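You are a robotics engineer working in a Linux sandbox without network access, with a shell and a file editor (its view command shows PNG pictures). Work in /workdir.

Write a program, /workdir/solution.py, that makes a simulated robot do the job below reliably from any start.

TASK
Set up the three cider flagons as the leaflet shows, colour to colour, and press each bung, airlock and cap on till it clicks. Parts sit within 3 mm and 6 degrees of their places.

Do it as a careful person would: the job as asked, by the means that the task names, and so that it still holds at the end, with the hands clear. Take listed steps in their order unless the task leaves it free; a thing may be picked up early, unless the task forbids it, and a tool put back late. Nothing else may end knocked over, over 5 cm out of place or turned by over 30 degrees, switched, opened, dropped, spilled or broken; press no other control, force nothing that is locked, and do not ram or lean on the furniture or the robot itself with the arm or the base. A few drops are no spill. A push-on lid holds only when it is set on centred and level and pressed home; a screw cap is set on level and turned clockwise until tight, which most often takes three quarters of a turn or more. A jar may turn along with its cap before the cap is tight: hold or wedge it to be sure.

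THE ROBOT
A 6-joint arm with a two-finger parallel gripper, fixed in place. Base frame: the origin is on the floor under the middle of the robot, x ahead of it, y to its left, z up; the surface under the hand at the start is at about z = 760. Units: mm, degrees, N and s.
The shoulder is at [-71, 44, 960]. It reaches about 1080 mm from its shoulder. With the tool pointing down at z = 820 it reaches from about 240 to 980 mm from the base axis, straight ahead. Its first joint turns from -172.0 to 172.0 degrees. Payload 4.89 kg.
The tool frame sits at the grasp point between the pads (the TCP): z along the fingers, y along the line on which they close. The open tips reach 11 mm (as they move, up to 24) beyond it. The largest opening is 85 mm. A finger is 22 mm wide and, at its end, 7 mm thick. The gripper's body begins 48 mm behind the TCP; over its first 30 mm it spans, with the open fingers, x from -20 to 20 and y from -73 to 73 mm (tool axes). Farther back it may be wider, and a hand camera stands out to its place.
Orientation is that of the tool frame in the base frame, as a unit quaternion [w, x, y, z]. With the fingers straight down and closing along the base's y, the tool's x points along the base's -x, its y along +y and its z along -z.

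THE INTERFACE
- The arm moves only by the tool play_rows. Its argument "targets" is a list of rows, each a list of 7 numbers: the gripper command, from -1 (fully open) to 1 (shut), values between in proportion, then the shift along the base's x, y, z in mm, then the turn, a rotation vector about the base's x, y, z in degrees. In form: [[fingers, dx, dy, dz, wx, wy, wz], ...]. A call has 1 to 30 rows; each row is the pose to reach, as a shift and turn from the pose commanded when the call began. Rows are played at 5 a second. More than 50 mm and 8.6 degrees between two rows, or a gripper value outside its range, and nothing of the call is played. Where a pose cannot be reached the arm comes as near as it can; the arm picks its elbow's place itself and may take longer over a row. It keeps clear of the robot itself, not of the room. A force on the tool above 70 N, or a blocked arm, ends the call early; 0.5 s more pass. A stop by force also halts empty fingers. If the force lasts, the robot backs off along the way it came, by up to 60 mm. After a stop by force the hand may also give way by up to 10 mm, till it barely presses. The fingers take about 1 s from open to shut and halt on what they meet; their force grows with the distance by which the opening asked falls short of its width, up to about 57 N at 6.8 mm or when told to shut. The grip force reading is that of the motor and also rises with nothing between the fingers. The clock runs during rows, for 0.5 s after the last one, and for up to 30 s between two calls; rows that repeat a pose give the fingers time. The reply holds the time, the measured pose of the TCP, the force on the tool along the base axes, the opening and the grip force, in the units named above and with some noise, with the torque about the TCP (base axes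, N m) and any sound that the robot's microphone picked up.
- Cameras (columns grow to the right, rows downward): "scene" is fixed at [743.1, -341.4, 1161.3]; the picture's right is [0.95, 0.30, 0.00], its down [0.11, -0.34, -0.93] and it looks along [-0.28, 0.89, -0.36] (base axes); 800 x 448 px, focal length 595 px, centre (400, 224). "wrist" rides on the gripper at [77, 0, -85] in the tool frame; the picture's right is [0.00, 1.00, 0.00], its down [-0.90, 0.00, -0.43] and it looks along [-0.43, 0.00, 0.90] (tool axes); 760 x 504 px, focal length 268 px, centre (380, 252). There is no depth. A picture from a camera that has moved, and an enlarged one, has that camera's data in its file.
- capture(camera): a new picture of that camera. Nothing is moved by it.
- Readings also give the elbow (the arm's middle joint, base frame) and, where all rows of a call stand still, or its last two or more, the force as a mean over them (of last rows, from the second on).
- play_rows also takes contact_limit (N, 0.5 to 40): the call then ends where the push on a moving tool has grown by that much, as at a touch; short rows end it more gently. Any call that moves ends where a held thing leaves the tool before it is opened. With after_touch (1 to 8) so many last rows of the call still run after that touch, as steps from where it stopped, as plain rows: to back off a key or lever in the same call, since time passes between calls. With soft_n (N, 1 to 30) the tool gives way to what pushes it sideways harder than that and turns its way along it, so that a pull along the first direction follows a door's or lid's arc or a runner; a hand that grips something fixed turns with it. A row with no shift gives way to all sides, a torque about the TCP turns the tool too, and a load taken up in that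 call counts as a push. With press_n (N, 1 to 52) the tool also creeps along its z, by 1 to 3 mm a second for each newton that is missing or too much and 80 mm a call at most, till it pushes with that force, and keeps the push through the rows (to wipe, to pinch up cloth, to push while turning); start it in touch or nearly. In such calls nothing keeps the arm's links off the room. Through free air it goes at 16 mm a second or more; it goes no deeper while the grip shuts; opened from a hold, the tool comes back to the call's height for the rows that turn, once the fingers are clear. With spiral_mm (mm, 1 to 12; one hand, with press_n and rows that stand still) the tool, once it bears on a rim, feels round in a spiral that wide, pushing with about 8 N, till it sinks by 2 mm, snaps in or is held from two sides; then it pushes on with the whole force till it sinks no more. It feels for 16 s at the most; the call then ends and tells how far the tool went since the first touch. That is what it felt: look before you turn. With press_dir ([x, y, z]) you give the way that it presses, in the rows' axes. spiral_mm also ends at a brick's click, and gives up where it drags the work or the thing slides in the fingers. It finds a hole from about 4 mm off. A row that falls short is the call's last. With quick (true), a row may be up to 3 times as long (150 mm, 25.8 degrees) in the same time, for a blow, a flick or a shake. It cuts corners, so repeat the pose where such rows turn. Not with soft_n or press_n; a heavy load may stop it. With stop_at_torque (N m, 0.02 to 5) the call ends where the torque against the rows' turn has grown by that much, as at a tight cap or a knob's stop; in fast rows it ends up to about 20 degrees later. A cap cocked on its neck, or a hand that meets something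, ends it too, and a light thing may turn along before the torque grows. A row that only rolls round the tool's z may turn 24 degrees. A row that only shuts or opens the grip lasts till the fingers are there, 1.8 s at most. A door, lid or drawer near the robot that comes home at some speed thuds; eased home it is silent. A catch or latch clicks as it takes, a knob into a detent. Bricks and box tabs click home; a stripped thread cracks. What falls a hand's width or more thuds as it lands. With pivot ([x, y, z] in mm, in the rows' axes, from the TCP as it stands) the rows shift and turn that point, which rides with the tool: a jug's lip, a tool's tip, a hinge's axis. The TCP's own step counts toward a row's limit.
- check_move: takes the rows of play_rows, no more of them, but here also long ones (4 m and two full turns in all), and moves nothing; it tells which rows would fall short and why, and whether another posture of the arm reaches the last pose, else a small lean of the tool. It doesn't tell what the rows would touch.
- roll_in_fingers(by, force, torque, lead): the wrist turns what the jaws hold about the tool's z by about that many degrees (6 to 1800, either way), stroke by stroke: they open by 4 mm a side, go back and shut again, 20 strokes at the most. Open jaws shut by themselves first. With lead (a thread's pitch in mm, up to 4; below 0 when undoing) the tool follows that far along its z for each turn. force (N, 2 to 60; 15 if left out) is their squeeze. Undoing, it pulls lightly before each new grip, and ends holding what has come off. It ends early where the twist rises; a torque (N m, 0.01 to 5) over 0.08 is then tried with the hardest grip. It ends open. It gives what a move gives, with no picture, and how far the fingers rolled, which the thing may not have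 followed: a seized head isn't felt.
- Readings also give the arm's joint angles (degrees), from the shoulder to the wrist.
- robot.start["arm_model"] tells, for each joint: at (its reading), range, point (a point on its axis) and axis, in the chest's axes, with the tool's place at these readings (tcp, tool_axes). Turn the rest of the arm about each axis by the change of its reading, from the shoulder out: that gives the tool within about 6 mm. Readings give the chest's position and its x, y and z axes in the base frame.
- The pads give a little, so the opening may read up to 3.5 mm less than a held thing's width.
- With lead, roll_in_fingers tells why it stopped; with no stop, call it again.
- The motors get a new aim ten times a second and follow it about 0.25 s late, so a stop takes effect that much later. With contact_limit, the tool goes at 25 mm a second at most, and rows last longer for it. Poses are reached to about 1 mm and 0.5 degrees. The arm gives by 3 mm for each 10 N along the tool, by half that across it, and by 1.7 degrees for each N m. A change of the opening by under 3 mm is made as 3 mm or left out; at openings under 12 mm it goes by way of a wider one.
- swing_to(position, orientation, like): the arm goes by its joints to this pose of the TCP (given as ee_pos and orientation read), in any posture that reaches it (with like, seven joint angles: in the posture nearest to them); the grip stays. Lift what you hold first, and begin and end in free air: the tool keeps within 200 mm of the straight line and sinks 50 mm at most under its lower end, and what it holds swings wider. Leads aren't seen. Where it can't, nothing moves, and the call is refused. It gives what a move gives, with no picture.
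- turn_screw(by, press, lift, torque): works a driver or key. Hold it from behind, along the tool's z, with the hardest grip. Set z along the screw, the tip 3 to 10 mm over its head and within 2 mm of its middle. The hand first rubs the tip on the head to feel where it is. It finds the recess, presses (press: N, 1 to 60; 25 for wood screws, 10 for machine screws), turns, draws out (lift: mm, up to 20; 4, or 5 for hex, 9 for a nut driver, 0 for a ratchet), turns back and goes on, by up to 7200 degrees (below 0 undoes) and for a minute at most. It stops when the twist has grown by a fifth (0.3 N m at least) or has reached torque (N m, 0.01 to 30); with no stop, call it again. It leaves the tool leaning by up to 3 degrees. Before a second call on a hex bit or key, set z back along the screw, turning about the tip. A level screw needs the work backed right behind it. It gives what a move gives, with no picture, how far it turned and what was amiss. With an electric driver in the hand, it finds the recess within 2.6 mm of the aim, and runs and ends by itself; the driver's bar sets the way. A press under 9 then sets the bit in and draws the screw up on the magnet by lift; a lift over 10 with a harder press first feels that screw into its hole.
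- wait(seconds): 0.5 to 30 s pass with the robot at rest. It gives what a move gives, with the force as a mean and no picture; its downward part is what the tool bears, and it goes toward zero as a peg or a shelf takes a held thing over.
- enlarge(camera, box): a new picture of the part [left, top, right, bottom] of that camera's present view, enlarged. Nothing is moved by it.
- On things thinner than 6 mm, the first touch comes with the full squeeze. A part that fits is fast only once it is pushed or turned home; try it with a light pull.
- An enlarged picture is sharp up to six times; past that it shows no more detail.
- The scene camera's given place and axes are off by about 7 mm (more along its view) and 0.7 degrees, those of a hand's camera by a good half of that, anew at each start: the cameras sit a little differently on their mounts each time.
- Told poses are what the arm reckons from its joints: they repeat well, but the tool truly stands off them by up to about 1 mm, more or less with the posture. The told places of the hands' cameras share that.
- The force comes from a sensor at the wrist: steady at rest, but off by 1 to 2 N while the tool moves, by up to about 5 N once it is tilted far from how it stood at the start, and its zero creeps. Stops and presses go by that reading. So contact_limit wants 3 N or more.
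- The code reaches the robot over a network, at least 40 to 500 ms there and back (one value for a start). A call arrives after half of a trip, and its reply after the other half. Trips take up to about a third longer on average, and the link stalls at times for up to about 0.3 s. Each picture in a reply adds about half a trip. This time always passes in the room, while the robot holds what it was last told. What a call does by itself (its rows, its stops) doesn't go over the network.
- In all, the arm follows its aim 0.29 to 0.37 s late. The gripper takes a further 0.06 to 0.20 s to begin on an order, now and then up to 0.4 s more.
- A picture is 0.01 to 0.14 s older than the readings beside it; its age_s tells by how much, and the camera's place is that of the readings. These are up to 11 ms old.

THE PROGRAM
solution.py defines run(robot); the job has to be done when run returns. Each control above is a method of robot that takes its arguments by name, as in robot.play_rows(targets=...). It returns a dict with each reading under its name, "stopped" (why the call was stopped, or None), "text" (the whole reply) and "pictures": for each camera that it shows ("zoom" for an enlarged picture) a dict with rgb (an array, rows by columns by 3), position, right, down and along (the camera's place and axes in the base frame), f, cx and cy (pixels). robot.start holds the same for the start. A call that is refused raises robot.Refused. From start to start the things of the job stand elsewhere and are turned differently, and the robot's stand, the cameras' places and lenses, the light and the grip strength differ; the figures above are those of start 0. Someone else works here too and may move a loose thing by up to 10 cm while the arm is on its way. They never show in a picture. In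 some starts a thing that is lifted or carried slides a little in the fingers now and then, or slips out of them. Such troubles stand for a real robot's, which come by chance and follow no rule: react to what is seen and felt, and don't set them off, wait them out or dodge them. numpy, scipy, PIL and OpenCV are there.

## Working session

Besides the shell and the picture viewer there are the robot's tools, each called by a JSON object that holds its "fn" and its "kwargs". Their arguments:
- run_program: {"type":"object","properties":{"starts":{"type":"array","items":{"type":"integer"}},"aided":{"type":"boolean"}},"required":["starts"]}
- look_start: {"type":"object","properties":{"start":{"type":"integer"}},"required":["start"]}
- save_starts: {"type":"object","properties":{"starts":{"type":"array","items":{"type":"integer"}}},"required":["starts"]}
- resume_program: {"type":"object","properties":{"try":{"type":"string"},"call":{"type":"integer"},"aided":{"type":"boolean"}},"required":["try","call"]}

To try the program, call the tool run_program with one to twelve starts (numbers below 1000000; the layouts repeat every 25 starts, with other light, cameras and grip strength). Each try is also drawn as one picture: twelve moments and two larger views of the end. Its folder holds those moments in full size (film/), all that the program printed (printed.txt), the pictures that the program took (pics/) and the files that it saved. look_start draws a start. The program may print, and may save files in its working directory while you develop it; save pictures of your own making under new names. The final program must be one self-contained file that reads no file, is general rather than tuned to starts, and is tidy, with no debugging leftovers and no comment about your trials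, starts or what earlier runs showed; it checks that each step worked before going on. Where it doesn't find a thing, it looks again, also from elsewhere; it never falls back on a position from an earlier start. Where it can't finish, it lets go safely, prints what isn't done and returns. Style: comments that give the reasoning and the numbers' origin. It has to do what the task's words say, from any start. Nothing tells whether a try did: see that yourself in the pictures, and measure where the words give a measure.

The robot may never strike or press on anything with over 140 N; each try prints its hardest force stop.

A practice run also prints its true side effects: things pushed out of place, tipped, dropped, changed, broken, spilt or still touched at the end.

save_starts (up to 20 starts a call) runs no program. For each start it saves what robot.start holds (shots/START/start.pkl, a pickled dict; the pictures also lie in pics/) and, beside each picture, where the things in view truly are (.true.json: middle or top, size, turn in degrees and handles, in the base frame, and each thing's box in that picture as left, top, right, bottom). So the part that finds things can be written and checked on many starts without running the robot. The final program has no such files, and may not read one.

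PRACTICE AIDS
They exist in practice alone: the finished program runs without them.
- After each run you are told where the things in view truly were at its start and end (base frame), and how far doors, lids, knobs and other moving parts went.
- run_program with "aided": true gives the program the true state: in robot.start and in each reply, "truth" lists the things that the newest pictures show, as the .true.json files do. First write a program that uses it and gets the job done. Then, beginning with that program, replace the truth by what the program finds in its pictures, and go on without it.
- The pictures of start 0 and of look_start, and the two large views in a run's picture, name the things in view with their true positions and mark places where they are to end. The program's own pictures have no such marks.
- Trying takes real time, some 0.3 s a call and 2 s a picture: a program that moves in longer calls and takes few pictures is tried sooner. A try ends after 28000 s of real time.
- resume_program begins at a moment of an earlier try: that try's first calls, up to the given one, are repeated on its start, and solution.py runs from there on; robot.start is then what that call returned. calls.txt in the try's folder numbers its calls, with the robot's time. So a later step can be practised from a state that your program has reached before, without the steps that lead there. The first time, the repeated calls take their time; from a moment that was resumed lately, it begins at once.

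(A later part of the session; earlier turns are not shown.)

```bash
cd /workdir; cat src/a_base.py src/b_shapes.py
```

```text
from collections import Counter
from contextlib import contextmanager, suppress
from copy import copy
from functools import cache
from itertools import combinations, islice, pairwise, permutations, product, takewhile
from operator import itemgetter
from typing import NamedTuple

import cv2
import numpy as np
from scipy import ndimage
from scipy.spatial import ConvexHull
from scipy.spatial.transform import Rotation

# ------------------------------------------------------------------------------------------
# Small geometry. Lengths are mm, angles degrees, forces N. A pose is a pair (point, axes).
# ------------------------------------------------------------------------------------------

UP = np.array([0.0, 0.0, 1.0])


class Trouble(Exception):
    """A step did not work; the message says what was seen or felt."""


def unit(v):
    return np.asarray(v, float) / np.linalg.norm(v)


def turn(rotvec):
    return Rotation.from_rotvec(np.asarray(rotvec, float), degrees=True).as_matrix()


def rotvec(matrix):
    return Rotation.from_matrix(matrix).as_rotvec(degrees=True)


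def heading(degrees):
    return np.array([np.cos(np.radians(degrees)), np.sin(np.radians(degrees)), 0.0])


def heading_of(v):
    return np.degrees(np.arctan2(v[1], v[0]))


def wrap(degrees):
    return (degrees + 180.0) % 360.0 - 180.0


def angle_between(a, b):
    return np.degrees(np.arctan2(np.linalg.norm(np.cross(a, b)), np.dot(a, b)))


def axes_about(axis):
    """Right-handed axes (as columns) whose third is the given direction."""
    first = unit(np.cross(axis, UP if abs(axis[2]) < 0.9 else [0.0, 1.0, 0.0]))
    return np.column_stack([first, np.cross(axis, first), axis])


def turn_between(a, b):
    """By how many degrees two poses are turned against each other."""
    return np.linalg.norm(rotvec(a[1] @ b[1].T))


def shortest_turn(a, b):
    """The least rotation that takes direction a to direction b."""
    normal = np.cross(a, b)
    if np.linalg.norm(normal) < 1e-9:
        normal = axes_about(a)[:, 0]
    return turn(unit(normal) * angle_between(a, b))


def tool_down(yaw, lean=0.0):
    """Tool axes with the fingers down and the camera looking toward the heading `yaw`.
    A positive lean tips the hand toward that heading, which raises the camera."""
    return turn(UP * yaw) @ np.diag([-1.0, 1.0, -1.0]) @ turn([0.0, lean, 0.0])


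def between(a, b, share):
    """The pose that share of the straight way from pose a to pose b."""
    return a[0] + share * (b[0] - a[0]), turn(share * rotvec(b[1] @ a[1].T)) @ a[1]


def shifted(pose, by):
    return pose[0] + by, pose[1]


def twisted(pose, centre, degrees, axis=UP):
    """The pose turned about an axis through a point."""
    spin = turn(axis * degrees)
    return centre + spin @ (pose[0] - centre), spin @ pose[1]


def compose(outer, inner):
    return outer[0] + outer[1] @ inner[0], outer[1] @ inner[1]


def inverse(pose):
    return -pose[1].T @ pose[0], pose[1].T


# ------------------------------------------------------------------------------------------
# The arm
# ------------------------------------------------------------------------------------------

FULL_GAP = 85.0


def tip_reach(gap):
    """How far the fingertips stand out beyond the TCP: each finger swings on a 57 mm link,
    which gives the 11 mm (open) to 24 mm (nearly shut) of the gripper's description."""
    return 24.4 - 57.0 + np.sqrt(57.0 ** 2 - (gap / 2 - 5.4) ** 2)


class Kinematics:
    """Closed-form kinematics from robot.start["arm_model"], for planning only. All motion stays
    in the posture of the start (elbow up, wrist not flipped), so no singular pose is crossed."""

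    def __init__(self, start):
        model = start["arm_model"]
        real = [0, 1, 3, 4, 5, 6]                      # the model's third joint is a dummy
        points = np.array(model["point"])[real] + start["chest position"]
        side = np.array(model["axis"][1])
        in_plane = points - np.outer((points - points[0]) @ side, side)
        self.base = points[0]
        self.upper = np.linalg.norm(in_plane[2] - in_plane[1])
        self.fore = np.linalg.norm(in_plane[3] - in_plane[2])
        self.side_shoulder, self.side_fore, _, self.side_wrist = (points[1:5] - points[0]) @ side
        along, out = np.array(model["axis"][6]), -np.array(model["axis"][5])
        self.wrist = (points[5] - points[4]) @ out
        self.hand = (np.add(model["tcp"], start["chest position"]) - points[4]) @ along
        self.limits = np.array(model["range"])[real]
        # Stay 4 degrees inside the stops, 12 short of the stretched elbow and 18 from the
        # wrist's singular poses: near these, small steps of the tool need large ones of the joints.
        self.limits += [4.0, -4.0]
        self.limits[2, 0] = max(self.limits[2, 0], 12.0)
        self.limits[4] = [18.0, 162.0]

    def joints(self, pose, slack=0.0):
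        """The six joint angles for a tool pose, or None where it is out of reach."""
        point, axes = pose
        along = axes[:, 2]
        centre = point - self.hand * along - self.base
        radius = np.hypot(centre[0], centre[1])
        if radius < self.side_wrist + 60:
            return None
        q1 = wrap(heading_of(centre) - np.degrees(np.arcsin(self.side_wrist / radius)))
        ahead = heading(q1)
        side = np.array([-ahead[1], ahead[0], 0.0])
        out = np.cross(along, side)
        q5 = np.degrees(np.arctan2(np.linalg.norm(out), along @ side))
        out /= np.linalg.norm(out) + 1e-12
        wrist = centre - self.wrist * out
        r, z = wrist @ ahead, wrist[2]
        cosine = (r * r + z * z - self.upper ** 2 - self.fore ** 2) / (2 * self.upper * self.fore)
        if abs(cosine) > 1:
            return None
        bend = np.arccos(cosine)
        q2 = np.degrees(np.arctan2(r, z) - np.arctan2(self.fore * np.sin(bend),
                                                      self.upper + self.fore * cosine))
        q3 = np.degrees(bend)
        q4 = q2 + q3 + np.degrees(np.arctan2(out[2], out @ ahead))
        q6 = np.degrees(np.arctan2(axes[:, 0] @ np.cross(out, along), -axes[:, 0] @ out))
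        q = np.array([q1, q2, q3, q4, q5, q6])
        inside = np.all(q >= self.limits[:, 0] - slack) and np.all(q <= self.limits[:, 1] + slack)
        return q if inside else None

    def _chain(self, q):
        s, c = np.sin(np.radians(q)), np.cos(np.radians(q))
        ahead, side = np.array([c[0], s[0], 0.0]), np.array([-s[0], c[0], 0.0])
        fore, rise = np.radians(q[1] + q[2]), np.radians(q[3] - q[1] - q[2])
        elbow = self.base + self.upper * (s[1] * ahead + c[1] * UP)
        wrist = elbow + self.fore * (np.sin(fore) * ahead + np.cos(fore) * UP)
        out = np.cos(rise) * ahead + np.sin(rise) * UP
        along = c[4] * side - s[4] * np.cross(out, side)
        centre = wrist + self.side_wrist * side + self.wrist * out
        x = -c[5] * out + s[5] * np.cross(out, along)
        pose = centre + self.hand * along, np.column_stack([x, np.cross(along, x), along])
        return pose, side, elbow, wrist, out, centre

    def pose(self, q):
        return self._chain(q)[0]

    def balls(self, q):
        """The arm behind the gripper as balls (centres, radii), after the housings' outlines."""
        pose, side, elbow, wrist, out, centre = self._chain(q)
        along, bend = pose[1][:, 2], wrist + self.side_wrist * side
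        links = [(self.base + self.side_shoulder * side, elbow + self.side_shoulder * side, 62, 7),
                 (elbow - 10 * side, elbow + (self.side_shoulder + 25) * side, 68, 4),
                 (elbow + self.side_fore * side, wrist + self.side_fore * side, 48, 10),
                 (wrist - 25 * side, bend, 50, 5),
                 (bend - 30 * out, centre, 50, 5),
                 (centre - 30 * along, centre + 80 * along, 48, 5)]
        centres = np.vstack([np.linspace(a, b, n) for a, b, _, n in links])
        return centres, np.concatenate([np.full(n, float(r)) for _, _, r, n in links])


class Arm:
    """Absolute moves on top of play_rows, which counts from the pose last commanded."""

    def __init__(self, robot):
        self.robot = robot
        self.kinematics = Kinematics(robot.start)
        self.reading = robot.start
        self.aim = self.pose
        self.opening = FULL_GAP
        self.clicks = Counter()      # for each set of parts, how many of its fits are fast
        self.busy_with = None        # the set that sounds are put down to

    @property
    def pose(self):
        w, x, y, z = self.reading["orientation"]
        return np.array(self.reading["ee_pos"], float), Rotation.from_quat([x, y, z, w]).as_matrix()

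    @property
    def gap(self):
        return self.reading["finger_gap"]

    @property
    def grips(self):
        return self.gap > self.opening + 1.2

    @property
    def force(self):
        return np.array(self.reading.get("mean force") or self.reading["force"], float)

    def listen(self, reply):
        """A fit snaps as it takes, and pops if it lets go again. Returns the reply."""
        for line in reply["text"].splitlines():
            if line.startswith("heard:"):
                self.clicks[self.busy_with] += line.count("snap") + line.count("click") - line.count("pop")
        return reply

    def follow(self, poses, step=45.0, rest=0, **options):
        """Goes straight from pose to pose, `step` mm and 8 degrees a row at most, and stands
        still for `rest` rows. Returns why it was stopped, or None."""
        rows, last = [], self.aim
        for pose in poses:
            count = int(np.ceil(max(np.linalg.norm(pose[0] - last[0]) / step,
                                    turn_between(pose, last) / 8.0, 1e-6)))
            rows += [between(last, pose, (i + 1) / count) for i in range(count)]
            last = pose
        rows += [last] * rest
        fingers = float(np.clip(1 - 2 * self.opening / FULL_GAP, -1, 1))
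        while rows:
            # 20 rows keep a call's turn under 180 degrees; the still rows stay with the last call.
            count = 20 if len(rows) > 20 + rest else len(rows)
            part, rows = rows[:count], rows[count:]
            targets = [[fingers, *(p - self.aim[0]).tolist(), *rotvec(r @ self.aim[1].T).tolist()]
                       for p, r in part]
            self.reading = self.listen(self.robot.play_rows(targets=targets, **options))
            if self.reading["stopped"]:
                self.aim = self.pose                   # a stop makes the pose reached the aim
                return self.reading["stopped"]
            self.aim = part[-1]
        return None

    def rest(self, rows=3):
        return self.follow([], rest=rows)

    def open_to(self, opening):
        self.opening = float(np.clip(opening, 0, FULL_GAP))
        self.rest(3)

    def home_in(self, pose):
        """Takes out what the arm misses its aim by, beyond the half millimetre of its own friction."""
        miss = pose[0] - self.pose[0]
        if np.linalg.norm(miss[:2]) > 0.6:
            self.follow([shifted(self.aim, 0.7 * miss)], rest=1)


# ------------------------------------------------------------------------------------------
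# Shapes. Each thing is a few convex pieces with a paint. The same pieces are matched to the
# pictures and used to keep the hand clear. The sizes were measured in enlarged pictures.
# ------------------------------------------------------------------------------------------

COLOURS = ("red", "yellow", "blue")
KINDS = ("flagon", "bung", "airlock", "cap")           # in the leaflet's order

# Turned parts, as (paint, [(height above the lower end, radius), ...]); "own" is the set's colour.
PROFILES = {
    "flagon": [("stone", [(0, 38), (4, 42), (73, 42)]),
               ("own", [(73, 42), (85, 42), (91.3, 39), (115, 17)]),
               ("own", [(115, 17), (135, 17)])],
    "bung": [("own", [(0, 8.5), (2, 10), (13, 10)]),
             ("own", [(13, 15.5), (26, 15.5)])],
    "airlock": [("own", [(0, 3), (3, 4.5), (22, 4.5)]),
                ("own", [(22, 10), (27, 16), (34, 16)]),
                ("white", [(34, 16), (70, 16)])],               # the clear cup looks pale
    "cap": [("own", [(0, 20), (12, 20), (13, 19)])],
}
LENGTH = {kind: pieces[-1][1][-1][0] for kind, pieces in PROFILES.items()}
RADIUS = {kind: max(r for _, rings in pieces for _, r in rings) for kind, pieces in PROFILES.items()}

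# Each part's cylinder for the pads: from, to (mm along it), its width, and spots to aim at.
GRIPPED = {"flagon": (115, 135, 34, (125, 128)), "bung": (13, 26, 31, (16, 20, 23)),
           "airlock": (27, 70, 32, (42, 54)), "cap": (0, 13, 40, (3, 5.5, 7.5, 10))}

# The tray's own axes: x along the wells, y away from the ledge with the colour labels.
TRAY_TOP, WELL_FLOOR, WELL_RADIUS, WELL_PITCH = 20.0, 6.0, 43.0, 108.0

# The height of each part's lower end above the mat when it is home, and when it just meets
# what takes it. The plug and the stem go in all the way, the cap's skirt takes 8.5 mm of the cup.
SEATED = {"flagon": WELL_FLOOR, "bung": 128.0, "airlock": 132.0, "cap": 193.5}
MOUTH = {"flagon": TRAY_TOP, "bung": 141.0, "airlock": 154.0, "cap": 202.0}


class Piece:
    def __init__(self, paint, points):
        self.paint = paint
        self.points = np.array(points, float)
        self.hull = ConvexHull(self.points)
        self.faces = np.unique(self.hull.equations.round(4), axis=0)

    def entry(self, origin, rays):
        """At what multiple of each ray it enters the piece; inf for a miss."""
        room = -origin @ self.faces[:, :3].T - self.faces[:, 3]
        rate = rays @ self.faces[:, :3].T + 1e-9
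        crossing = room / rate
        enter = np.where(rate < 0, crossing, 0.0).max(axis=1)
        leave = np.where(rate > 0, crossing, np.inf).min(axis=1)
        return np.where(enter < leave, enter, np.inf)

    def skin(self, spacing):
        """Points all over the surface, about `spacing` apart, with all corners among them."""
        points = []
        for a, b, c in self.points[self.hull.simplices]:
            n = int(2 * max(np.linalg.norm(e) for e in (b - a, c - b, a - c)) / spacing) + 1
            i, j = np.triu_indices(n + 1)
            points.append(a + np.outer(i, b - a) / n + np.outer(n - j, c - a) / n)
        points = np.vstack(points)
        _, first = np.unique(np.round(points / spacing), axis=0, return_index=True)
        return np.vstack([self.points[self.hull.vertices], points[first]])


def turned(paint, rings, at=(0.0, 0.0), sides=36):
    rim = np.array([heading(360 * i / sides) for i in range(sides)])
    return Piece(paint, np.vstack([r * rim + [*at, s] for s, r in rings]))


def block(paint, xs, ys, zs):
    return Piece(paint, [(x, y, z) for x in xs for y in ys for z in zs])


SHAPES = {kind: [turned(*piece) for piece in pieces] for kind, pieces in PROFILES.items()}
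SHAPES["tray"] = [block("wood", (-165, 165), (-58, 58), (0, TRAY_TOP)),
                  block("wood", (-165, 165), (-80, -58), (0, 6))]
SHAPES["stand"] = [block("wood", (-21, 21), (-80, 80), (0, 7))] + [
    turned("wood", [(7, 13), (30, 13)], at=(0, y), sides=16) for y in (-55, 0, 55)]
# The leaflet is a board that leans back on a strut; its origin is the middle of its foot line.
SHAPES["leaflet"] = [Piece("white", [(x, y, z) for x in (-210, 210)
                                     for y, z in ((0, 6), (3, 0), (152, 265), (156, 263))]),
                     Piece("strut", [(x, y, z) for x in (-210, 210)
                                     for y, z in ((3, 0), (156, 263), (193, 0))])]
SHAPES["label"] = [block("own", (-34, 34), (-8.5, 8.5), (0, 0.2))]


@cache
def stack_shape(count):
    """A flagon with the parts that are home on it: the first `count` kinds."""
    return [Piece(piece.paint, piece.points + UP * (SEATED[kind] - WELL_FLOOR))
            for kind in KINDS[:count] for piece in SHAPES[kind]]


@cache
def hand_shape(gap):
    """The gripper in the tool's axes, after its description and its pictures."""
    half, tip = gap / 2, tip_reach(gap)
    pieces = []
    for side in (-1, 1):
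        outlines = [(11, [(half, tip), (half + 7, tip), (half, tip - 7), (half + 7, tip - 7)]),
                    (11, [(half, tip - 6.5), (half + 14.5, tip - 6.5),
                          (half, tip - 37.5), (half + 14.5, tip - 37.5)]),
                    (14, [(half + 2, tip - 30), (half + 16, tip - 30), (half + 31, tip - 43),
                          (half + 31, tip - 56), (half + 1, tip - 50)]),
                    (20, [(half + 1, tip - 38), (half + 14, tip - 38), (half + 31, tip - 50),
                          (70, -73), (70, -95), (8, -95)])]
        pieces += [Piece("hand", [(x, side * y, z) for x in (-width, width) for y, z in outline])
                   for width, outline in outlines]
    return pieces + [block("hand", (-20, 20), (-30, 30), (-80, -48)),           # palm
                     turned("hand", [(-165, 39), (-78, 39)], sides=12),         # body
                     block("hand", (-53, -31), (-14, 14), (-122, -83)),         # cable box
                     block("camera", (30, 97), (-15, 15), (-125, -84))]         # camera on its bracket


# How freely a thing may move in a fit: the spread of its shifts (mm) and turns (degrees).
STANDING = np.array([30.0, 30.0, 0.0, 0.0, 0.0, 10.0])
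LOOSE = np.array([20.0, 20.0, 6.0, 10.0, 10.0, 10.0])
IN_FINGERS = np.array([2.0, 0.5, 2.0, 0.5, 3.0, 0.5])       # in the tool's axes


class Thing:
    """A shape at a pose. A part's point is the middle of its lower end, its third axis points
    to its upper end, and a flagon's first axis points through the middle of its label."""

    def __init__(self, kind, colour, pose, pieces=None):
        self.kind, self.colour, self.pose = kind, colour, pose
        self.pieces = pieces or SHAPES[kind]
        self.freedom = STANDING
        corners = np.vstack([piece.points for piece in self.pieces])
        self.local_middle = (corners.min(axis=0) + corners.max(axis=0)) / 2
        self.size = np.linalg.norm(corners - self.local_middle, axis=1).max()

    def __str__(self):
        return f"{self.colour} {self.kind}" if self.colour else self.kind

    @property
    def key(self):
        return self.colour, self.kind

    @property
    def corners(self):
        return self.world(np.vstack([piece.points for piece in self.pieces]))

    @property
    def axis(self):
        return self.pose[1][:, 2]

    @property
    def middle(self):
        return self.world(self.local_middle)

    def at(self, pose):
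        other = copy(self)
        other.pose = pose
        return other

    def world(self, local):
        return self.pose[0] + np.asarray(local, float) @ self.pose[1].T

    def local(self, world):
        return (world - self.pose[0]) @ self.pose[1]

    def paint(self, piece):
        return self.colour if piece.paint == "own" else piece.paint
```

```bash
cd /workdir; cat src/c_see.py src/d_find.py
```

```text
# ------------------------------------------------------------------------------------------
# Pictures
# ------------------------------------------------------------------------------------------


def ramp(x, low, high):
    return np.clip((x - low) / (high - low), 0.0, 1.0)


def log_colour(rgb):
    """Logarithms turn shading and colour cast into mere offsets; the 4 damps noise in the dark."""
    return np.log(np.asarray(rgb, np.float32) + 4.0)


def greenish(logs):
    red, green, blue = np.moveaxis(logs, -1, 0)
    return (green - red > 0.08) & (green > blue) & (green > np.log(44.0))


# How surely a pixel has each paint, from a = log(red/green), b = log(blue/green) and the log of
# its brightness, all counted from the green mat's. Each ramp lies between what the paint shows
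# under glare and what the nearest other paint shows. Typical (a, b, brightness): red (1.1, 0, 0.6),
# yellow (0.4, -0.9, 0.9), blue (-0.2, 0.5, 0.4), wood (0.5, -0.4, 0.3), white (0.2, 0.2, 0.7).
PAINTS = {
    "red": lambda a, b, v: np.minimum(ramp(a, 0.4, 0.7), ramp(a + b, 0.4, 0.7)),
    "yellow": lambda a, b, v: np.minimum(ramp(0.5 * v - 2 * a - b, -0.12, 0.15), ramp(a, 0.1, 0.3))
    * ramp(-b, 0.15, 0.35),
    "blue": lambda a, b, v: np.minimum(ramp(b - a, 0.2, 0.5), ramp(b, 0.15, 0.35)),
    "wood": lambda a, b, v: np.minimum(ramp(a - b, 0.2, 0.55), ramp(a + b, 0.65, 0.45)),
    "white": lambda a, b, v: ramp(v, 0.05, 0.35) * ramp(np.hypot(a - 0.2, b - 0.17), 0.24, 0.12),
    "mat": lambda a, b, v: ramp(np.hypot(a, b), 0.22, 0.1) * ramp(v, 0.5, 0.35) * ramp(v, -1.3, -0.9),
}


class Camera:
    """What all pictures of one camera share: the mat's colour, and how far the camera truly
    sits off its told place (a shift and a turn in its own axes)."""

    def __init__(self):
        self.mount = np.zeros(6)
        self.mat = None

    def learn_mat(self, pictures):
        logs = np.vstack([log_colour(rgb)[::3, ::3].reshape(-1, 3) for rgb in pictures])
        logs = logs[greenish(logs)]
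        if len(logs) < 300:
            raise Trouble("the green work mat is not in view")
        self.mat = np.median(logs, axis=0)


class View:
    def __init__(self, picture, camera, hand=None):
        self.camera, self.hand = camera, hand
        self.rgb = np.asarray(picture["rgb"], np.uint8)
        self.told = (np.array(picture["position"], float),
                     np.column_stack([picture["right"], picture["down"], picture["along"]]))
        self.f, self.centre = picture["f"], np.array([picture["cx"], picture["cy"]], float)
        self.size = np.array(self.rgb.shape[1::-1])
        self.maps = {}

    @property
    def pose(self):
        return compose(self.told, (self.camera.mount[:3], turn(self.camera.mount[3:])))

    def project(self, points):
        origin, axes = self.pose
        seen = (np.asarray(points) - origin) @ axes
        depth = seen[..., 2]
        return self.centre + self.f * seen[..., :2] / np.maximum(depth, 1.0)[..., None], depth

    def rays(self, pixels):
        """Directions through pixels, scaled to a depth of 1."""
        flat = (np.asarray(pixels, float) - self.centre) / self.f
        return np.concatenate([flat, np.ones_like(flat[..., :1])], axis=-1) @ self.pose[1].T

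    def on_level(self, pixels, z):
        origin, rays = self.pose[0], self.rays(pixels)
        return origin + rays * ((z - origin[2]) / rays[..., 2:])

    def map(self, name):
        """One paint's share in each pixel, or "clear": where the hand does not hide the room."""
        if name not in self.maps:
            if name == "clear":
                self.maps[name] = self._clear_of_hand()
            else:
                logs = log_colour(cv2.GaussianBlur(self.rgb, (0, 0), 0.6)) - self.camera.mat
                red, green, blue = np.moveaxis(logs, -1, 0)
                share = PAINTS[name](red - green, blue - green, logs.max(axis=-1))
                self.maps[name] = share.astype(np.float32)
        return self.maps[name]

    def _clear_of_hand(self):
        step = 4
        pixels = step * (np.moveaxis(np.indices(self.size // step).T, 2, 2) + 0.5)
        hidden = np.zeros(pixels.shape[:2], bool)
        if self.hand:
            origin = self.hand.local(self.pose[0])
            rays = self.rays(pixels.reshape(-1, 2)) @ self.hand.pose[1]
            for piece in self.hand.pieces:
                if piece.paint == "hand":
                    hidden |= np.isfinite(piece.entry(origin, rays)).reshape(hidden.shape)
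        # A rim of 0.6 degrees allows for the camera's mount.
        hidden = ndimage.binary_dilation(hidden, iterations=int(self.f * 0.01 / step) + 1)
        return cv2.resize(np.float32(~hidden), self.size, interpolation=cv2.INTER_NEAREST)

    def sample(self, image, pixels):
        """The image (or the map of that name) between its pixels; 0 outside it."""
        image = self.map(image) if isinstance(image, str) else image
        grid = np.float32(pixels - 0.5).reshape(-1, 2)
        width = 1000
        padded = np.resize(grid, (len(grid) // width + 1, width, 2))
        values = cv2.remap(image, padded, None, cv2.INTER_LINEAR)
        return values.reshape(-1, *image.shape[2:])[:len(grid)].reshape(pixels.shape[:-1] + image.shape[2:])

    def hidden(self, points, things):
        """Which points lie behind one of the things, by more than a millimetre."""
        origin = self.pose[0]
        lengths = np.linalg.norm(points - origin, axis=1)
        return self.first_hit((points - origin) / lengths[:, None], things) < lengths - 1.0

    def first_hit(self, directions, things, paint=None):
        """How far along each unit direction the first piece (of that paint) is met."""
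        origin, distance = self.pose[0], np.full(len(directions), np.inf)
        for thing in things:
            near = np.linalg.norm(np.cross(directions, thing.middle - origin), axis=1) < thing.size
            for piece in thing.pieces if near.any() else ():
                if paint in (None, thing.paint(piece)):
                    met = piece.entry(thing.local(origin), directions[near] @ thing.pose[1])
                    distance[near] = np.minimum(distance[near], met)
        return distance


def outline(view, thing, others=(), count=48):
    """Where the thing's paints should end in a view, one entry to a paint and piece:
    (paint, points in the room, their pixels, outward normals, mm to a pixel)."""
    found = []
    for piece in thing.pieces:
        paint, corners = thing.paint(piece), thing.world(piece.points)
        pixels, depth = view.project(corners)
        if paint not in PAINTS or depth.min() < 20:
            continue
        order = cv2.convexHull(np.float32(pixels), returnPoints=False)[:, 0]
        order = np.append(order, order[0])
        sides = np.diff(pixels[order], axis=0)
        lengths = np.linalg.norm(sides, axis=1)
        run = np.append(0.0, np.cumsum(lengths))
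        number = int(np.clip(run[-1] / 2, 8, count))
        marks = (np.arange(number) + 0.5) * run[-1] / number
        side = np.searchsorted(run, marks) - 1
        share = ((marks - run[side]) / lengths[side])[:, None]
        points = (1 - share) * corners[order[side]] + share * corners[order[side + 1]]
        normals = sides[side, ::-1] * [1, -1] / lengths[side, None]
        pixels, depth = view.project(points)
        scale = depth / view.f
        # No edge shows where something stands in front, or where the same paint goes on behind.
        beside = view.rays(pixels + normals * np.maximum(1.5, 0.8 / scale)[:, None])
        beside /= np.linalg.norm(beside, axis=1, keepdims=True)
        company = [thing, *others]
        keep = (view.sample("clear", pixels) > 0.99) & np.isinf(view.first_hit(beside, company, paint))
        keep &= view.first_hit(beside, company) > np.linalg.norm(points - view.pose[0], axis=1) - 6.0
        if keep.any():
            found.append((paint, points[keep], pixels[keep], normals[keep], scale[keep]))
    return found


def find_edges(view, paint, pixels, normals, reach, fade):
    """How many pixels along each normal the paint ends, within `reach` pixels, and where such an
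    end was found at all. Gloss mirrors the room near an outline, so the paint may fade `fade`
    pixels early; the edge itself is where the colour changes most."""
    step = max(0.8, reach / 10)
    half, back = int(np.ceil(reach / step)), int(fade / step)
    offsets = step * np.arange(-half - 3 - back, half + 4)
    line = pixels[:, None] + offsets[:, None] * normals[:, None]
    share, colours = view.sample(paint, line), view.sample(view.rgb, line).astype(float)

    def windows(values, length):
        return np.lib.stride_tricks.sliding_window_view(values, length, axis=1)

    inside = windows(share, back + 2).max(axis=2)[:, :2 * half + 1]
    outside = windows(share[:, back + 5:], 2).mean(axis=2)
    logs = windows(log_colour(colours[:, back:]), 7)
    change = logs @ np.array([0.2, 0.4, 0.4, 0, -0.4, -0.4, -0.2])
    change = np.linalg.norm(change - 0.6 * change.mean(axis=2, keepdims=True), axis=2)
    strength = change * inside * (1 - 0.8 * outside)
    strength *= windows(view.sample("clear", line[:, back:]), 7).min(axis=2) > 0.99
    offsets = offsets[back + 3:-3]
    best = np.argmax(strength * (1 - 0.4 * np.abs(offsets) / reach), axis=1)
    rows = np.arange(len(best))
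    # The blur mixes the two colours evenly about the true edge, which places it between pixels.
    colours = colours[rows[:, None], back + best[:, None] + np.arange(7)]
    inner, outer = colours[:, :1], colours[:, -1:]
    mix = np.sum((colours - outer) * (inner - outer), axis=2) / (np.sum((inner - outer) ** 2, axis=2) + 1)
    offset = offsets[best] + step * (np.clip(mix, 0, 1).sum(axis=1) - 3.5)
    return offset, (strength[rows, best] > 0.08) & ((inside - outside)[rows, best] > 0.25)


def fade_of(thing):
    """How far inside its outline a thing's colour shows for sure: glaze mirrors more than plastic."""
    return 5.0 if thing.kind == "flagon" else 2.0


# The spread of the hand camera's mount, as described (mm, degrees), and of the table's level.
MOUNT_AND_LEVEL = np.array([4.0, 4.0, 4.0, 0.4, 0.4, 0.4, 20.0])


def fit(things, views, others=(), reaches=(8, 5, 3, 2, 1.5), calibrate=False, axes=np.eye(3)):
    """Moves things, within their freedom along `axes`, till their outlines lie on the edges in
    the views; these are sought within each of the `reaches` (mm) in turn. With `calibrate` the
    camera's mount and the table's level are found as well. Returns the share of each thing's
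    visible outline that was matched."""
    camera, size = views[0].camera, 6 * len(things) + 7
    spread = np.concatenate([thing.freedom for thing in things] + [MOUNT_AND_LEVEL * calibrate])
    moved = np.zeros(size)                             # so far, in units of the spread
    moved[-7:-1] = camera.mount / MOUNT_AND_LEVEL[:6] * calibrate
    for reach in reaches:
        rows, errors, sigmas = [np.zeros((0, size))], [[]], [[]]
        matched, total = np.zeros(len(things)), np.full(len(things), 4.0)
        for view, (index, thing) in product(views, enumerate(things)):
            origin, eye = view.pose
            rest = [other for other in (*things, *others) if other is not thing]
            for paint, points, pixels, normals, scale in outline(view, thing, rest):
                offset, ok = find_edges(view, paint, pixels, normals, max(reach / scale.mean(), 1.5),
                                        fade_of(thing) / scale.mean())
                sigma = np.maximum(0.35 * scale, 0.3)  # a third of a pixel, or the shapes' own error
                matched[index] += np.sum(ok & (np.abs(offset) * scale < 3 * sigma))
                total[index] += len(ok)
                # The way in which each point has to move to shift its edge by 1 mm.
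                slope = -np.sum(normals * (pixels - view.centre), axis=1) / view.f
                way = np.column_stack([normals, slope]) @ eye.T
                row = np.zeros((len(ok), size))
                row[:, 6 * index:6 * index + 6] = np.hstack(
                    [way @ axes, np.radians(np.cross(points - thing.middle, way)) @ axes])
                row[:, -7:] = np.hstack(
                    [-way @ eye, -np.radians(np.cross(points - origin, way)) @ eye, way[:, 2:]])
                rows.append(row[ok])
                errors.append((offset * scale)[ok])
                sigmas.append(sigma[ok])
        rows, errors, sigmas = np.vstack(rows) * spread, np.concatenate(errors), np.concatenate(sigmas)
        step = np.zeros(size)
        for width in (reach, reach / 2, reach / 4, reach / 8):       # ever stricter with outliers
            misfit = (errors - rows @ step) / np.maximum(width, 2 * sigmas)
            # Neighbouring edge points err alike: eight of them count as one.
            weighted = rows.T / (8 * sigmas ** 2 * (1 + misfit ** 2) ** 2)
            step = np.linalg.solve(weighted @ rows + np.eye(size), weighted @ errors - moved)
        moved += step
        step *= spread
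        camera.mount += step[-7:-1]
        for index, thing in enumerate(things):
            shift, spin = step[6 * index:6 * index + 6].reshape(2, 3) @ axes.T
            pivot, spin = thing.middle, turn(spin)
            thing.pose = (pivot + spin @ (thing.pose[0] - pivot) + shift + UP * step[-1],
                          spin @ thing.pose[1])
    return matched / total


def refit(thing, views, others, reach, axes=np.eye(3)):
    """Fits a thing whose pose may well be right already. A wide search can stray to the edge of
    a glare, so it counts only where it matches clearly more than a narrow one."""
    wide = thing.at(thing.pose)
    matched = fit([thing], views, others, (2, 1.5, 1.5), axes=axes)[0]
    more = fit([wide], views, others, (reach, 0.6 * reach, 2.5, 1.5, 1.5), axes=axes)[0]
    if more > matched + 0.03:
        thing.pose, matched = wide.pose, more
    return matched


# ------------------------------------------------------------------------------------------
# Finding things
# ------------------------------------------------------------------------------------------

TABLE_GUESS = 745.0      # a little under the "about 760" of the description; measured once seen


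class Plan:
    """A square grid over the table, on which the views are laid as if seen from above."""

    def __init__(self, middle, half, cell):
        self.cell, self.count = cell, 2 * int(half / cell) + 1
        self.corner = np.array(middle[:2]) - cell * (self.count // 2)

    def place(self, rows, columns, z):
        x, y = self.corner[0] + self.cell * columns, self.corner[1] + self.cell * rows
        return np.stack([x, y, np.broadcast_to(z, np.shape(x))], axis=-1)

    def points(self, z):
        return self.place(*np.indices((self.count, self.count)), z)

    def cells(self, points):
        """(column, row) of each point, unrounded."""
        return (points[..., :2] - self.corner) / self.cell

    def paint(self, views, paint, z, without=()):
< truncated lines 295-311 >
...an(ys) / self.cell]]
                score = score + weight * cv2.blur(cv2.warpAffine(image, spin - shift, image.shape), box)
            row, column = np.unravel_index(np.argmax(score), score.shape)
            if score[row, column] > best[0]:
                column_row = cv2.invertAffineTransform(spin) @ [column, row, 1]
                best = (score[row, column], *(self.corner + self.cell * column_row), yaw)
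        return best


def silhouettes(view, things, rim=2):
    """The pixels that the things cover, with a rim of so many more."""
    mask = np.zeros(view.rgb.shape[:2], np.uint8)
    for thing in things:
        for piece in thing.pieces:
            pixels, depth = view.project(thing.world(piece.points))
            if depth.max() > 20:
                corners = np.int32(np.clip(pixels[depth > 20], -3e4, 3e4))
                cv2.fillConvexPoly(mask, cv2.convexHull(corners), 1)
    return cv2.dilate(mask, np.ones((2 * rim + 1, 2 * rim + 1), np.uint8)) > 0


def frame_of(x0, x1, y0, y1, gap, width):
    """Four strips that frame a rectangle."""
    near, far = gap, gap + width
    return [((x0, x1), (y0 - far, y0 - near)), ((x0, x1), (y1 + near, y1 + far)),
            ((x0 - far, x0 - near), (y0, y1)), ((x1 + near, x1 + far), (y0, y1))]


def mat_outline(mask):
    """The convex outline of the largest patch of a mask, filled: the mat and all that is on it."""
    count, patches, stats, _ = cv2.connectedComponentsWithStats(
        cv2.morphologyEx(np.uint8(mask), cv2.MORPH_OPEN, np.ones((3, 3), np.uint8)))
    if count < 2:
        raise Trouble("the green work mat is not in view")
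    largest = patches == 1 + np.argmax(stats[1:, cv2.CC_STAT_AREA])
    filled = np.zeros(mask.shape, np.uint8)
    return cv2.fillConvexPoly(filled, cv2.convexHull(cv2.findNonZero(np.uint8(largest))), 1) > 0


def places_to_search(view):
    """From the scene picture: the spot with most coloured things, then spots all over the mat."""
    mat = mat_outline(view.map("mat") > 0.5)
    coloured = mat & (np.max([view.map(colour) for colour in COLOURS], axis=0) > 0.8)
    places = []
    for mask in (coloured, mat):
        points = view.on_level(np.argwhere(mask)[:, ::-1], TABLE_GUESS + 15)
        points = points[np.hypot(points[:, 0], points[:, 1]) < 1200]         # the arm's reach
        if mask is coloured and len(points):
            places.append(np.median(points, axis=0))
        for point in points[::97] if mask is mat else ():
            if all(np.linalg.norm(point - place) > 300 for place in places):
                places.append(point)
    return places


def find_tray(views, near):
    """A wooden slab with three coloured labels along one edge. Returns it and them, or None."""
    plan, found = Plan(near, 600, 5), []
    for level in TABLE_GUESS + np.array([0, -30, 30]):
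        wood = plan.paint(views, "wood", level + 15)
        coloured = sum(plan.paint(views, colour, level + 6) for colour in COLOURS)
        patches = [(wood, 1.0, (-160, 160), (-55, 55))]
        patches += [(wood, -0.25, *strip) for strip in frame_of(-165, 165, -80, 58, 8, 15)]
        patches += [(coloured, 0.4, (x - 30, x + 30), (-78, -62)) for x in WELL_PITCH * np.arange(-1, 2)]
        found.append((*plan.best_place(patches, range(0, 360, 3)), level))
    score, x, y, yaw, level = max(found)
    if score < 1.1:                                    # a bare board scores 1 at the most
        return None
    tray, labels = Thing("tray", None, (np.array([x, y, level]), turn(UP * yaw))), []
    for x in WELL_PITCH * np.arange(-1, 2):
        spots = tray.world([(x + dx, -70 + dy, 6) for dx in range(-30, 31, 6) for dy in (-6, 0, 6)])
        shares = [sum(view.sample(c, view.project(spots)[0]).mean() for view in views) for c in COLOURS]
        labels.append((shares, (tray.world([x, -70, 6]), tray.pose[1])))
    order = max(permutations(range(3)), key=lambda o: sum(l[0][i] for l, i in zip(labels, o)))
    return [tray] + [Thing("label", COLOURS[i], pose) for (_, pose), i in zip(labels, order)]


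def find_stand(views, tray, others):
    """The small wooden stand for the airlocks, which is only in the way."""
    level = tray.pose[0][2]
    plan = Plan(tray.pose[0], 420, 4)
    wood = plan.paint(views, "wood", level + 8, without=[tray, *others])
    patches = [(wood, 1.0, (-20, 20), (-78, 78))]
    patches += [(wood, -0.4, *strip) for strip in frame_of(-22, 22, -80, 80, 8, 12)]
    score, x, y, yaw = plan.best_place(patches, range(0, 180, 3))
    return Thing("stand", None, (np.array([x, y, level]), turn(UP * yaw))) if score > 0.4 else None


def find_leaflet(views, tray):
    """The white board that faces the tray from behind, by its foot line on the mat."""
    level = tray.pose[0][2]
    plan = Plan(tray.pose[0], 480, 5)
    white, mat = plan.paint(views, "white", level + 3), plan.paint(views, "mat", level + 3)
    far = np.float32(np.linalg.norm(plan.points(level) - tray.pose[0], axis=2) / 1000)
    patches = [(white, 1.0, (-205, 205), (0, 20)), (mat, 0.6, (-205, 205), (-20, 0)),
               (mat, -1.0, (-205, 205), (5, 60)), (far, -1.0, (0, 5), (0, 5)),
               (white, -0.3, (-230, -210), (0, 20)), (white, -0.3, (210, 230), (0, 20))]
    score, x, y, yaw = plan.best_place(patches, heading_of(tray.pose[1][:, 0]) + np.arange(-45, 46, 2))
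    return Thing("leaflet", None, (np.array([x, y, level]), turn(UP * yaw))) if score > 0.4 else None


# The height along each part of the middle of its colour.
COLOUR_MIDDLE = {"flagon": 95.0, "bung": 16.0, "airlock": 26.0, "cap": 6.5}


def resting_ways(kind):
    """The ways in which a part can rest: (axis, height of its colour's middle, handicap).
    The unusual ways have a handicap, so that they win only where they clearly fit better."""
    middle, airlock = COLOUR_MIDDLE[kind], kind == "airlock"
    ways = [(UP, middle, 0.0)]
    if kind == "flagon":
        return ways
    if kind != "cap":                                  # a cap's outline is the same either way up
        ways.append((-UP, LENGTH[kind] - middle, 0.03 if airlock else 0.08))
    step = 20 if airlock else 45
    return ways + [(heading(a), RADIUS[kind], 0.0 if airlock else 0.1) for a in range(0, 360, step)]


def support(thing, views, others, shifts=np.zeros((1, 3))):
    """How well the views bear the thing out, from 0 to 1, for each shift: its paints should be
    there just inside its outline and gone just outside."""
    agreed, count = np.zeros(len(shifts)), 8.0
    for view in views:
        moves = view.project(thing.middle + shifts)[0] - view.project(thing.middle)[0]
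        for paint, _, pixels, normals, scale in outline(view, thing, others, count=24):
            spots = pixels + moves[:, None]
            rim, inside, outside = (
                view.sample(paint, spots + side * normals * np.maximum(mm / scale, least)[:, None])
                for side, mm, least in ((-1, 1.0, 0.6), (-1, fade_of(thing), 1.5), (1, 2.0, 1.5)))
            agreed += np.sum(np.maximum(rim, inside) * (1 - outside), axis=1)
            count += len(pixels)
    return agreed / count


def settle(part, ground, tilt, height):
    """A part that stands upright and on the ground, within that tilt and height, does so exactly.
    That leaves a fit only its place to find. Airlocks rest in too many ways for this."""
    spot = part.world(UP * COLOUR_MIDDLE[part.kind]) * [1, 1, 0]
    spot[2] = ground.depth(spot, 0)
    part.freedom = LOOSE
    upright = angle_between(part.axis, UP) < tilt and abs(spot[2] - part.pose[0][2]) < height
    if upright and part.kind != "airlock":
        part.pose = spot, shortest_turn(part.axis, UP) @ part.pose[1]
        part.freedom = STANDING * [1, 1, 1, 1, 1, 0]
    return part


def turned_over(part):
    """The part the other way up, with the cylinder for the pads in the same place."""
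    pivot = part.world(UP * np.mean(GRIPPED[part.kind][:2]))
    return part.at(twisted(part.pose, pivot, 180, part.pose[1][:, 0]))


def right_way_up(part, views, others, ground):
    """Seen from above, a bung on its head has nearly the outline of one that stands on its plug.
    What tells them apart is which of the two rests on the ground."""
    def worth(guess):
        ends = guess.world(np.outer([0, LENGTH[part.kind]], UP))
        return support(guess, views, others)[0] - min(0.02 * abs(ground.depth(ends, 0).max()), 0.3)

    if part.kind != "bung":
        return part
    other = turned_over(part)
    refit(other, views, others, 3)
    return max(part, other, key=worth)


def find_parts(colour, kinds, views, table, others):
    """The parts of those kinds in one colour, as far as they are seen: {kind: thing}.
    Every spot where the views agree on the colour is tried with every kind in every way."""
    large, plan, level = "flagon" in kinds, table.coarse, table.level
    ground = table.relief([thing for thing in others if thing.kind in ("tray", "stand")], clutter=False)
    known = [thing for thing in others if thing.kind == "leaflet" or thing.colour == colour]
    share = np.max([plan.paint(views, colour, level + z, without=known)
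                    for z in ((95,) if large else (14, 26, 40))], axis=0)
    share = cv2.GaussianBlur(share, (0, 0), (20 if large else 6) / plan.cell) * table.on_mat
    peaks = np.argwhere((share > 0.1) & (share == ndimage.maximum_filter(share, 7)))
    peaks = sorted(peaks, key=lambda peak: -share[tuple(peak)])[:3 + 2 * len(kinds)]
    span = np.arange(-9, 10, 3) * (2 if large else 1)
    shifts = np.array([(x, y, z) for x in span for y in span for z in (0, 6, 13, 20)], float)

    def doubt(thing, shifts=np.zeros((1, 3))):
        """A part can neither float nor lie inside the wood; 4 mm are allowed for error."""
        corners = thing.world(np.vstack([piece.points[::3] for piece in thing.pieces]))
        sunk = ground.depth(corners + shifts[:, None], 0).max(axis=1)
        return np.clip(0.02 * (np.where(sunk < 0, -sunk, sunk / 3) - 4), 0, 0.2)

    choices = {}
    for kind in kinds:
        tried = []
        for peak in peaks:
            guesses = []
            for axis, height, handicap in resting_ways(kind):
                point = plan.place(*peak, level + height) - COLOUR_MIDDLE[kind] * axis
                thing = Thing(kind, colour, (point, axes_about(axis)))
                scores = support(thing, views, others, shifts) - doubt(thing, shifts) - handicap
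                guesses.append((scores.max(), handicap, shifted(thing.pose, shifts[scores.argmax()])))
            tried += sorted(guesses, key=lambda guess: -guess[0])[:2]
        choices[kind] = [(0.3, None)]                  # under this score a part counts as not seen
        for _, handicap, pose in sorted(tried, key=lambda guess: -guess[0])[:7]:
            thing = Thing(kind, colour, pose)
            thing.freedom = LOOSE * (1 if kind == "airlock" else np.array([1, 1, 1, 0.3, 0.3, 1]))
            fit([thing], views, others, reaches=(6, 4, 3, 2))
            score = support(thing, views, others)[0] - doubt(thing)[0] - handicap
            choices[kind].append((score, settle(thing, ground, 15, 9)))

    def worth(choice):
        spots = [thing.world(UP * COLOUR_MIDDLE[thing.kind]) for _, thing in choice if thing]
        apart = all(np.linalg.norm(a - b) > 20 for a, b in combinations(spots, 2))
        return sum(score for score, _ in choice) if apart else -np.inf

    best = max(product(*choices.values()), key=worth)
    return {thing.kind: thing for _, thing in best if thing}


def fit_in_fingers(part, view, gap, others):
    """The held part's pose in the view. It can only slide and swivel in the plane of the pads."""
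    axes, pinch = view.hand.pose[1], part.world(UP * np.mean(GRIPPED[part.kind][:2]))
    across = axes[:, 1] @ part.pose[1]
    squash = np.outer(across, across) * (part.kind == "bung") * max(0.0, 1 - (gap + 1) / GRIPPED["bung"][2])
    near = Thing(part.kind, part.colour, part.pose,
                 [Piece(piece.paint, piece.points - piece.points @ squash) for piece in part.pieces])
    near.freedom = IN_FINGERS
    shifts = np.array(list(product(range(-18, 19, 3), [0], (-3, 0, 3)))) @ axes.T
    guesses = []
    for swivel, slide in product(range(-90, 91, 10), (-9, 0, 9, 18)):
        guess = near.at(shifted(twisted(part.pose, pinch, swivel, axes[:, 1]), slide * axes[:, 2]))
        scores = support(guess, [view], others, shifts) - abs(swivel) / 900 - abs(slide) / 400
        guesses.append((scores.max(), guess.at(shifted(guess.pose, shifts[scores.argmax()]))))
    # Little of a held part's outline shows, and hardly any before things of its own colours. So it
    # stays as it was unless half of that matches, and a far pose has to match clearly better.
    found = [(0.48, part), (refit(near, [view], others, 6, axes), near)]
    for _, far in sorted(guesses, key=lambda guess: -guess[0])[:4]:
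        far.freedom = IN_FINGERS * [3, 1, 3, 1, 3, 1]
        found.append((refit(far, [view], others, 5, axes) - 0.2, far))
    return max(found, key=lambda pair: pair[0])[1].pose


def read_label(flagon, views, others):
    """Turns the flagon's first axis to its label, a paler patch 84 degrees wide from 32 to 61 mm
    up. Where no view shows it, that is to the side least seen. Returns how surely, from 0 to 1,
    the patch and one of its ends were seen."""
    outward = np.array([heading(a) for a in range(360)])
    heights = np.array([27, 29, 34, 36, 40, 45, 50, 57, 59, 64, 66], float)
    skin = flagon.world(RADIUS["flagon"] * outward + heights[:, None, None] * UP)
    inside, rising = np.zeros(360), np.zeros(360)
    for view in views:
        pixels, depth = view.project(skin)
        toward = view.pose[0] - skin[5]
        facing = np.sum(toward * (outward @ flagon.pose[1].T), axis=1) / np.linalg.norm(toward, axis=1)
        # Views count fully where they are square enough and finer than 1 mm to a pixel.
        weight = ramp(facing, 0.2, 0.55) * np.minimum(view.f / np.maximum(depth[5], 1.0), 1.0)
        weight *= view.sample("clear", pixels).min(axis=0) * ~view.hidden(skin[0], others)
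        # Paper and glaze differ most in blue, by 0.15 to 0.3 in its logarithm.
        blue = log_colour(view.sample(view.rgb, pixels))[..., 2]
        paler = np.minimum(blue[2:4].mean(axis=0) - blue[:2].mean(axis=0) + 0.03,
                           blue[7:9].mean(axis=0) - blue[9:].mean(axis=0) - 0.03)
        inside += weight * np.clip(paler / 0.1 - 0.5, -0.5, 1.0)
        step = ndimage.correlate1d(blue[2:9], [-0.5, -0.5, 0, 0.5, 0.5], mode="wrap")
        rising += weight * np.clip(np.median(step, axis=0) / 0.1, -2.0, 2.0)
    ends = np.roll(rising, 42), -np.roll(rising, -42)
    score = ndimage.uniform_filter1d(inside, 85, mode="wrap") + 0.1 * sum(ends)
    best = int(np.argmax(ndimage.gaussian_filter1d(score, 1.0, mode="wrap")))
    flagon.pose = flagon.pose[0], flagon.pose[1] @ turn(UP * best)
    return min(1.0, 2 * score[best], max(ends[0][best], ends[1][best]) / 1.5)
```

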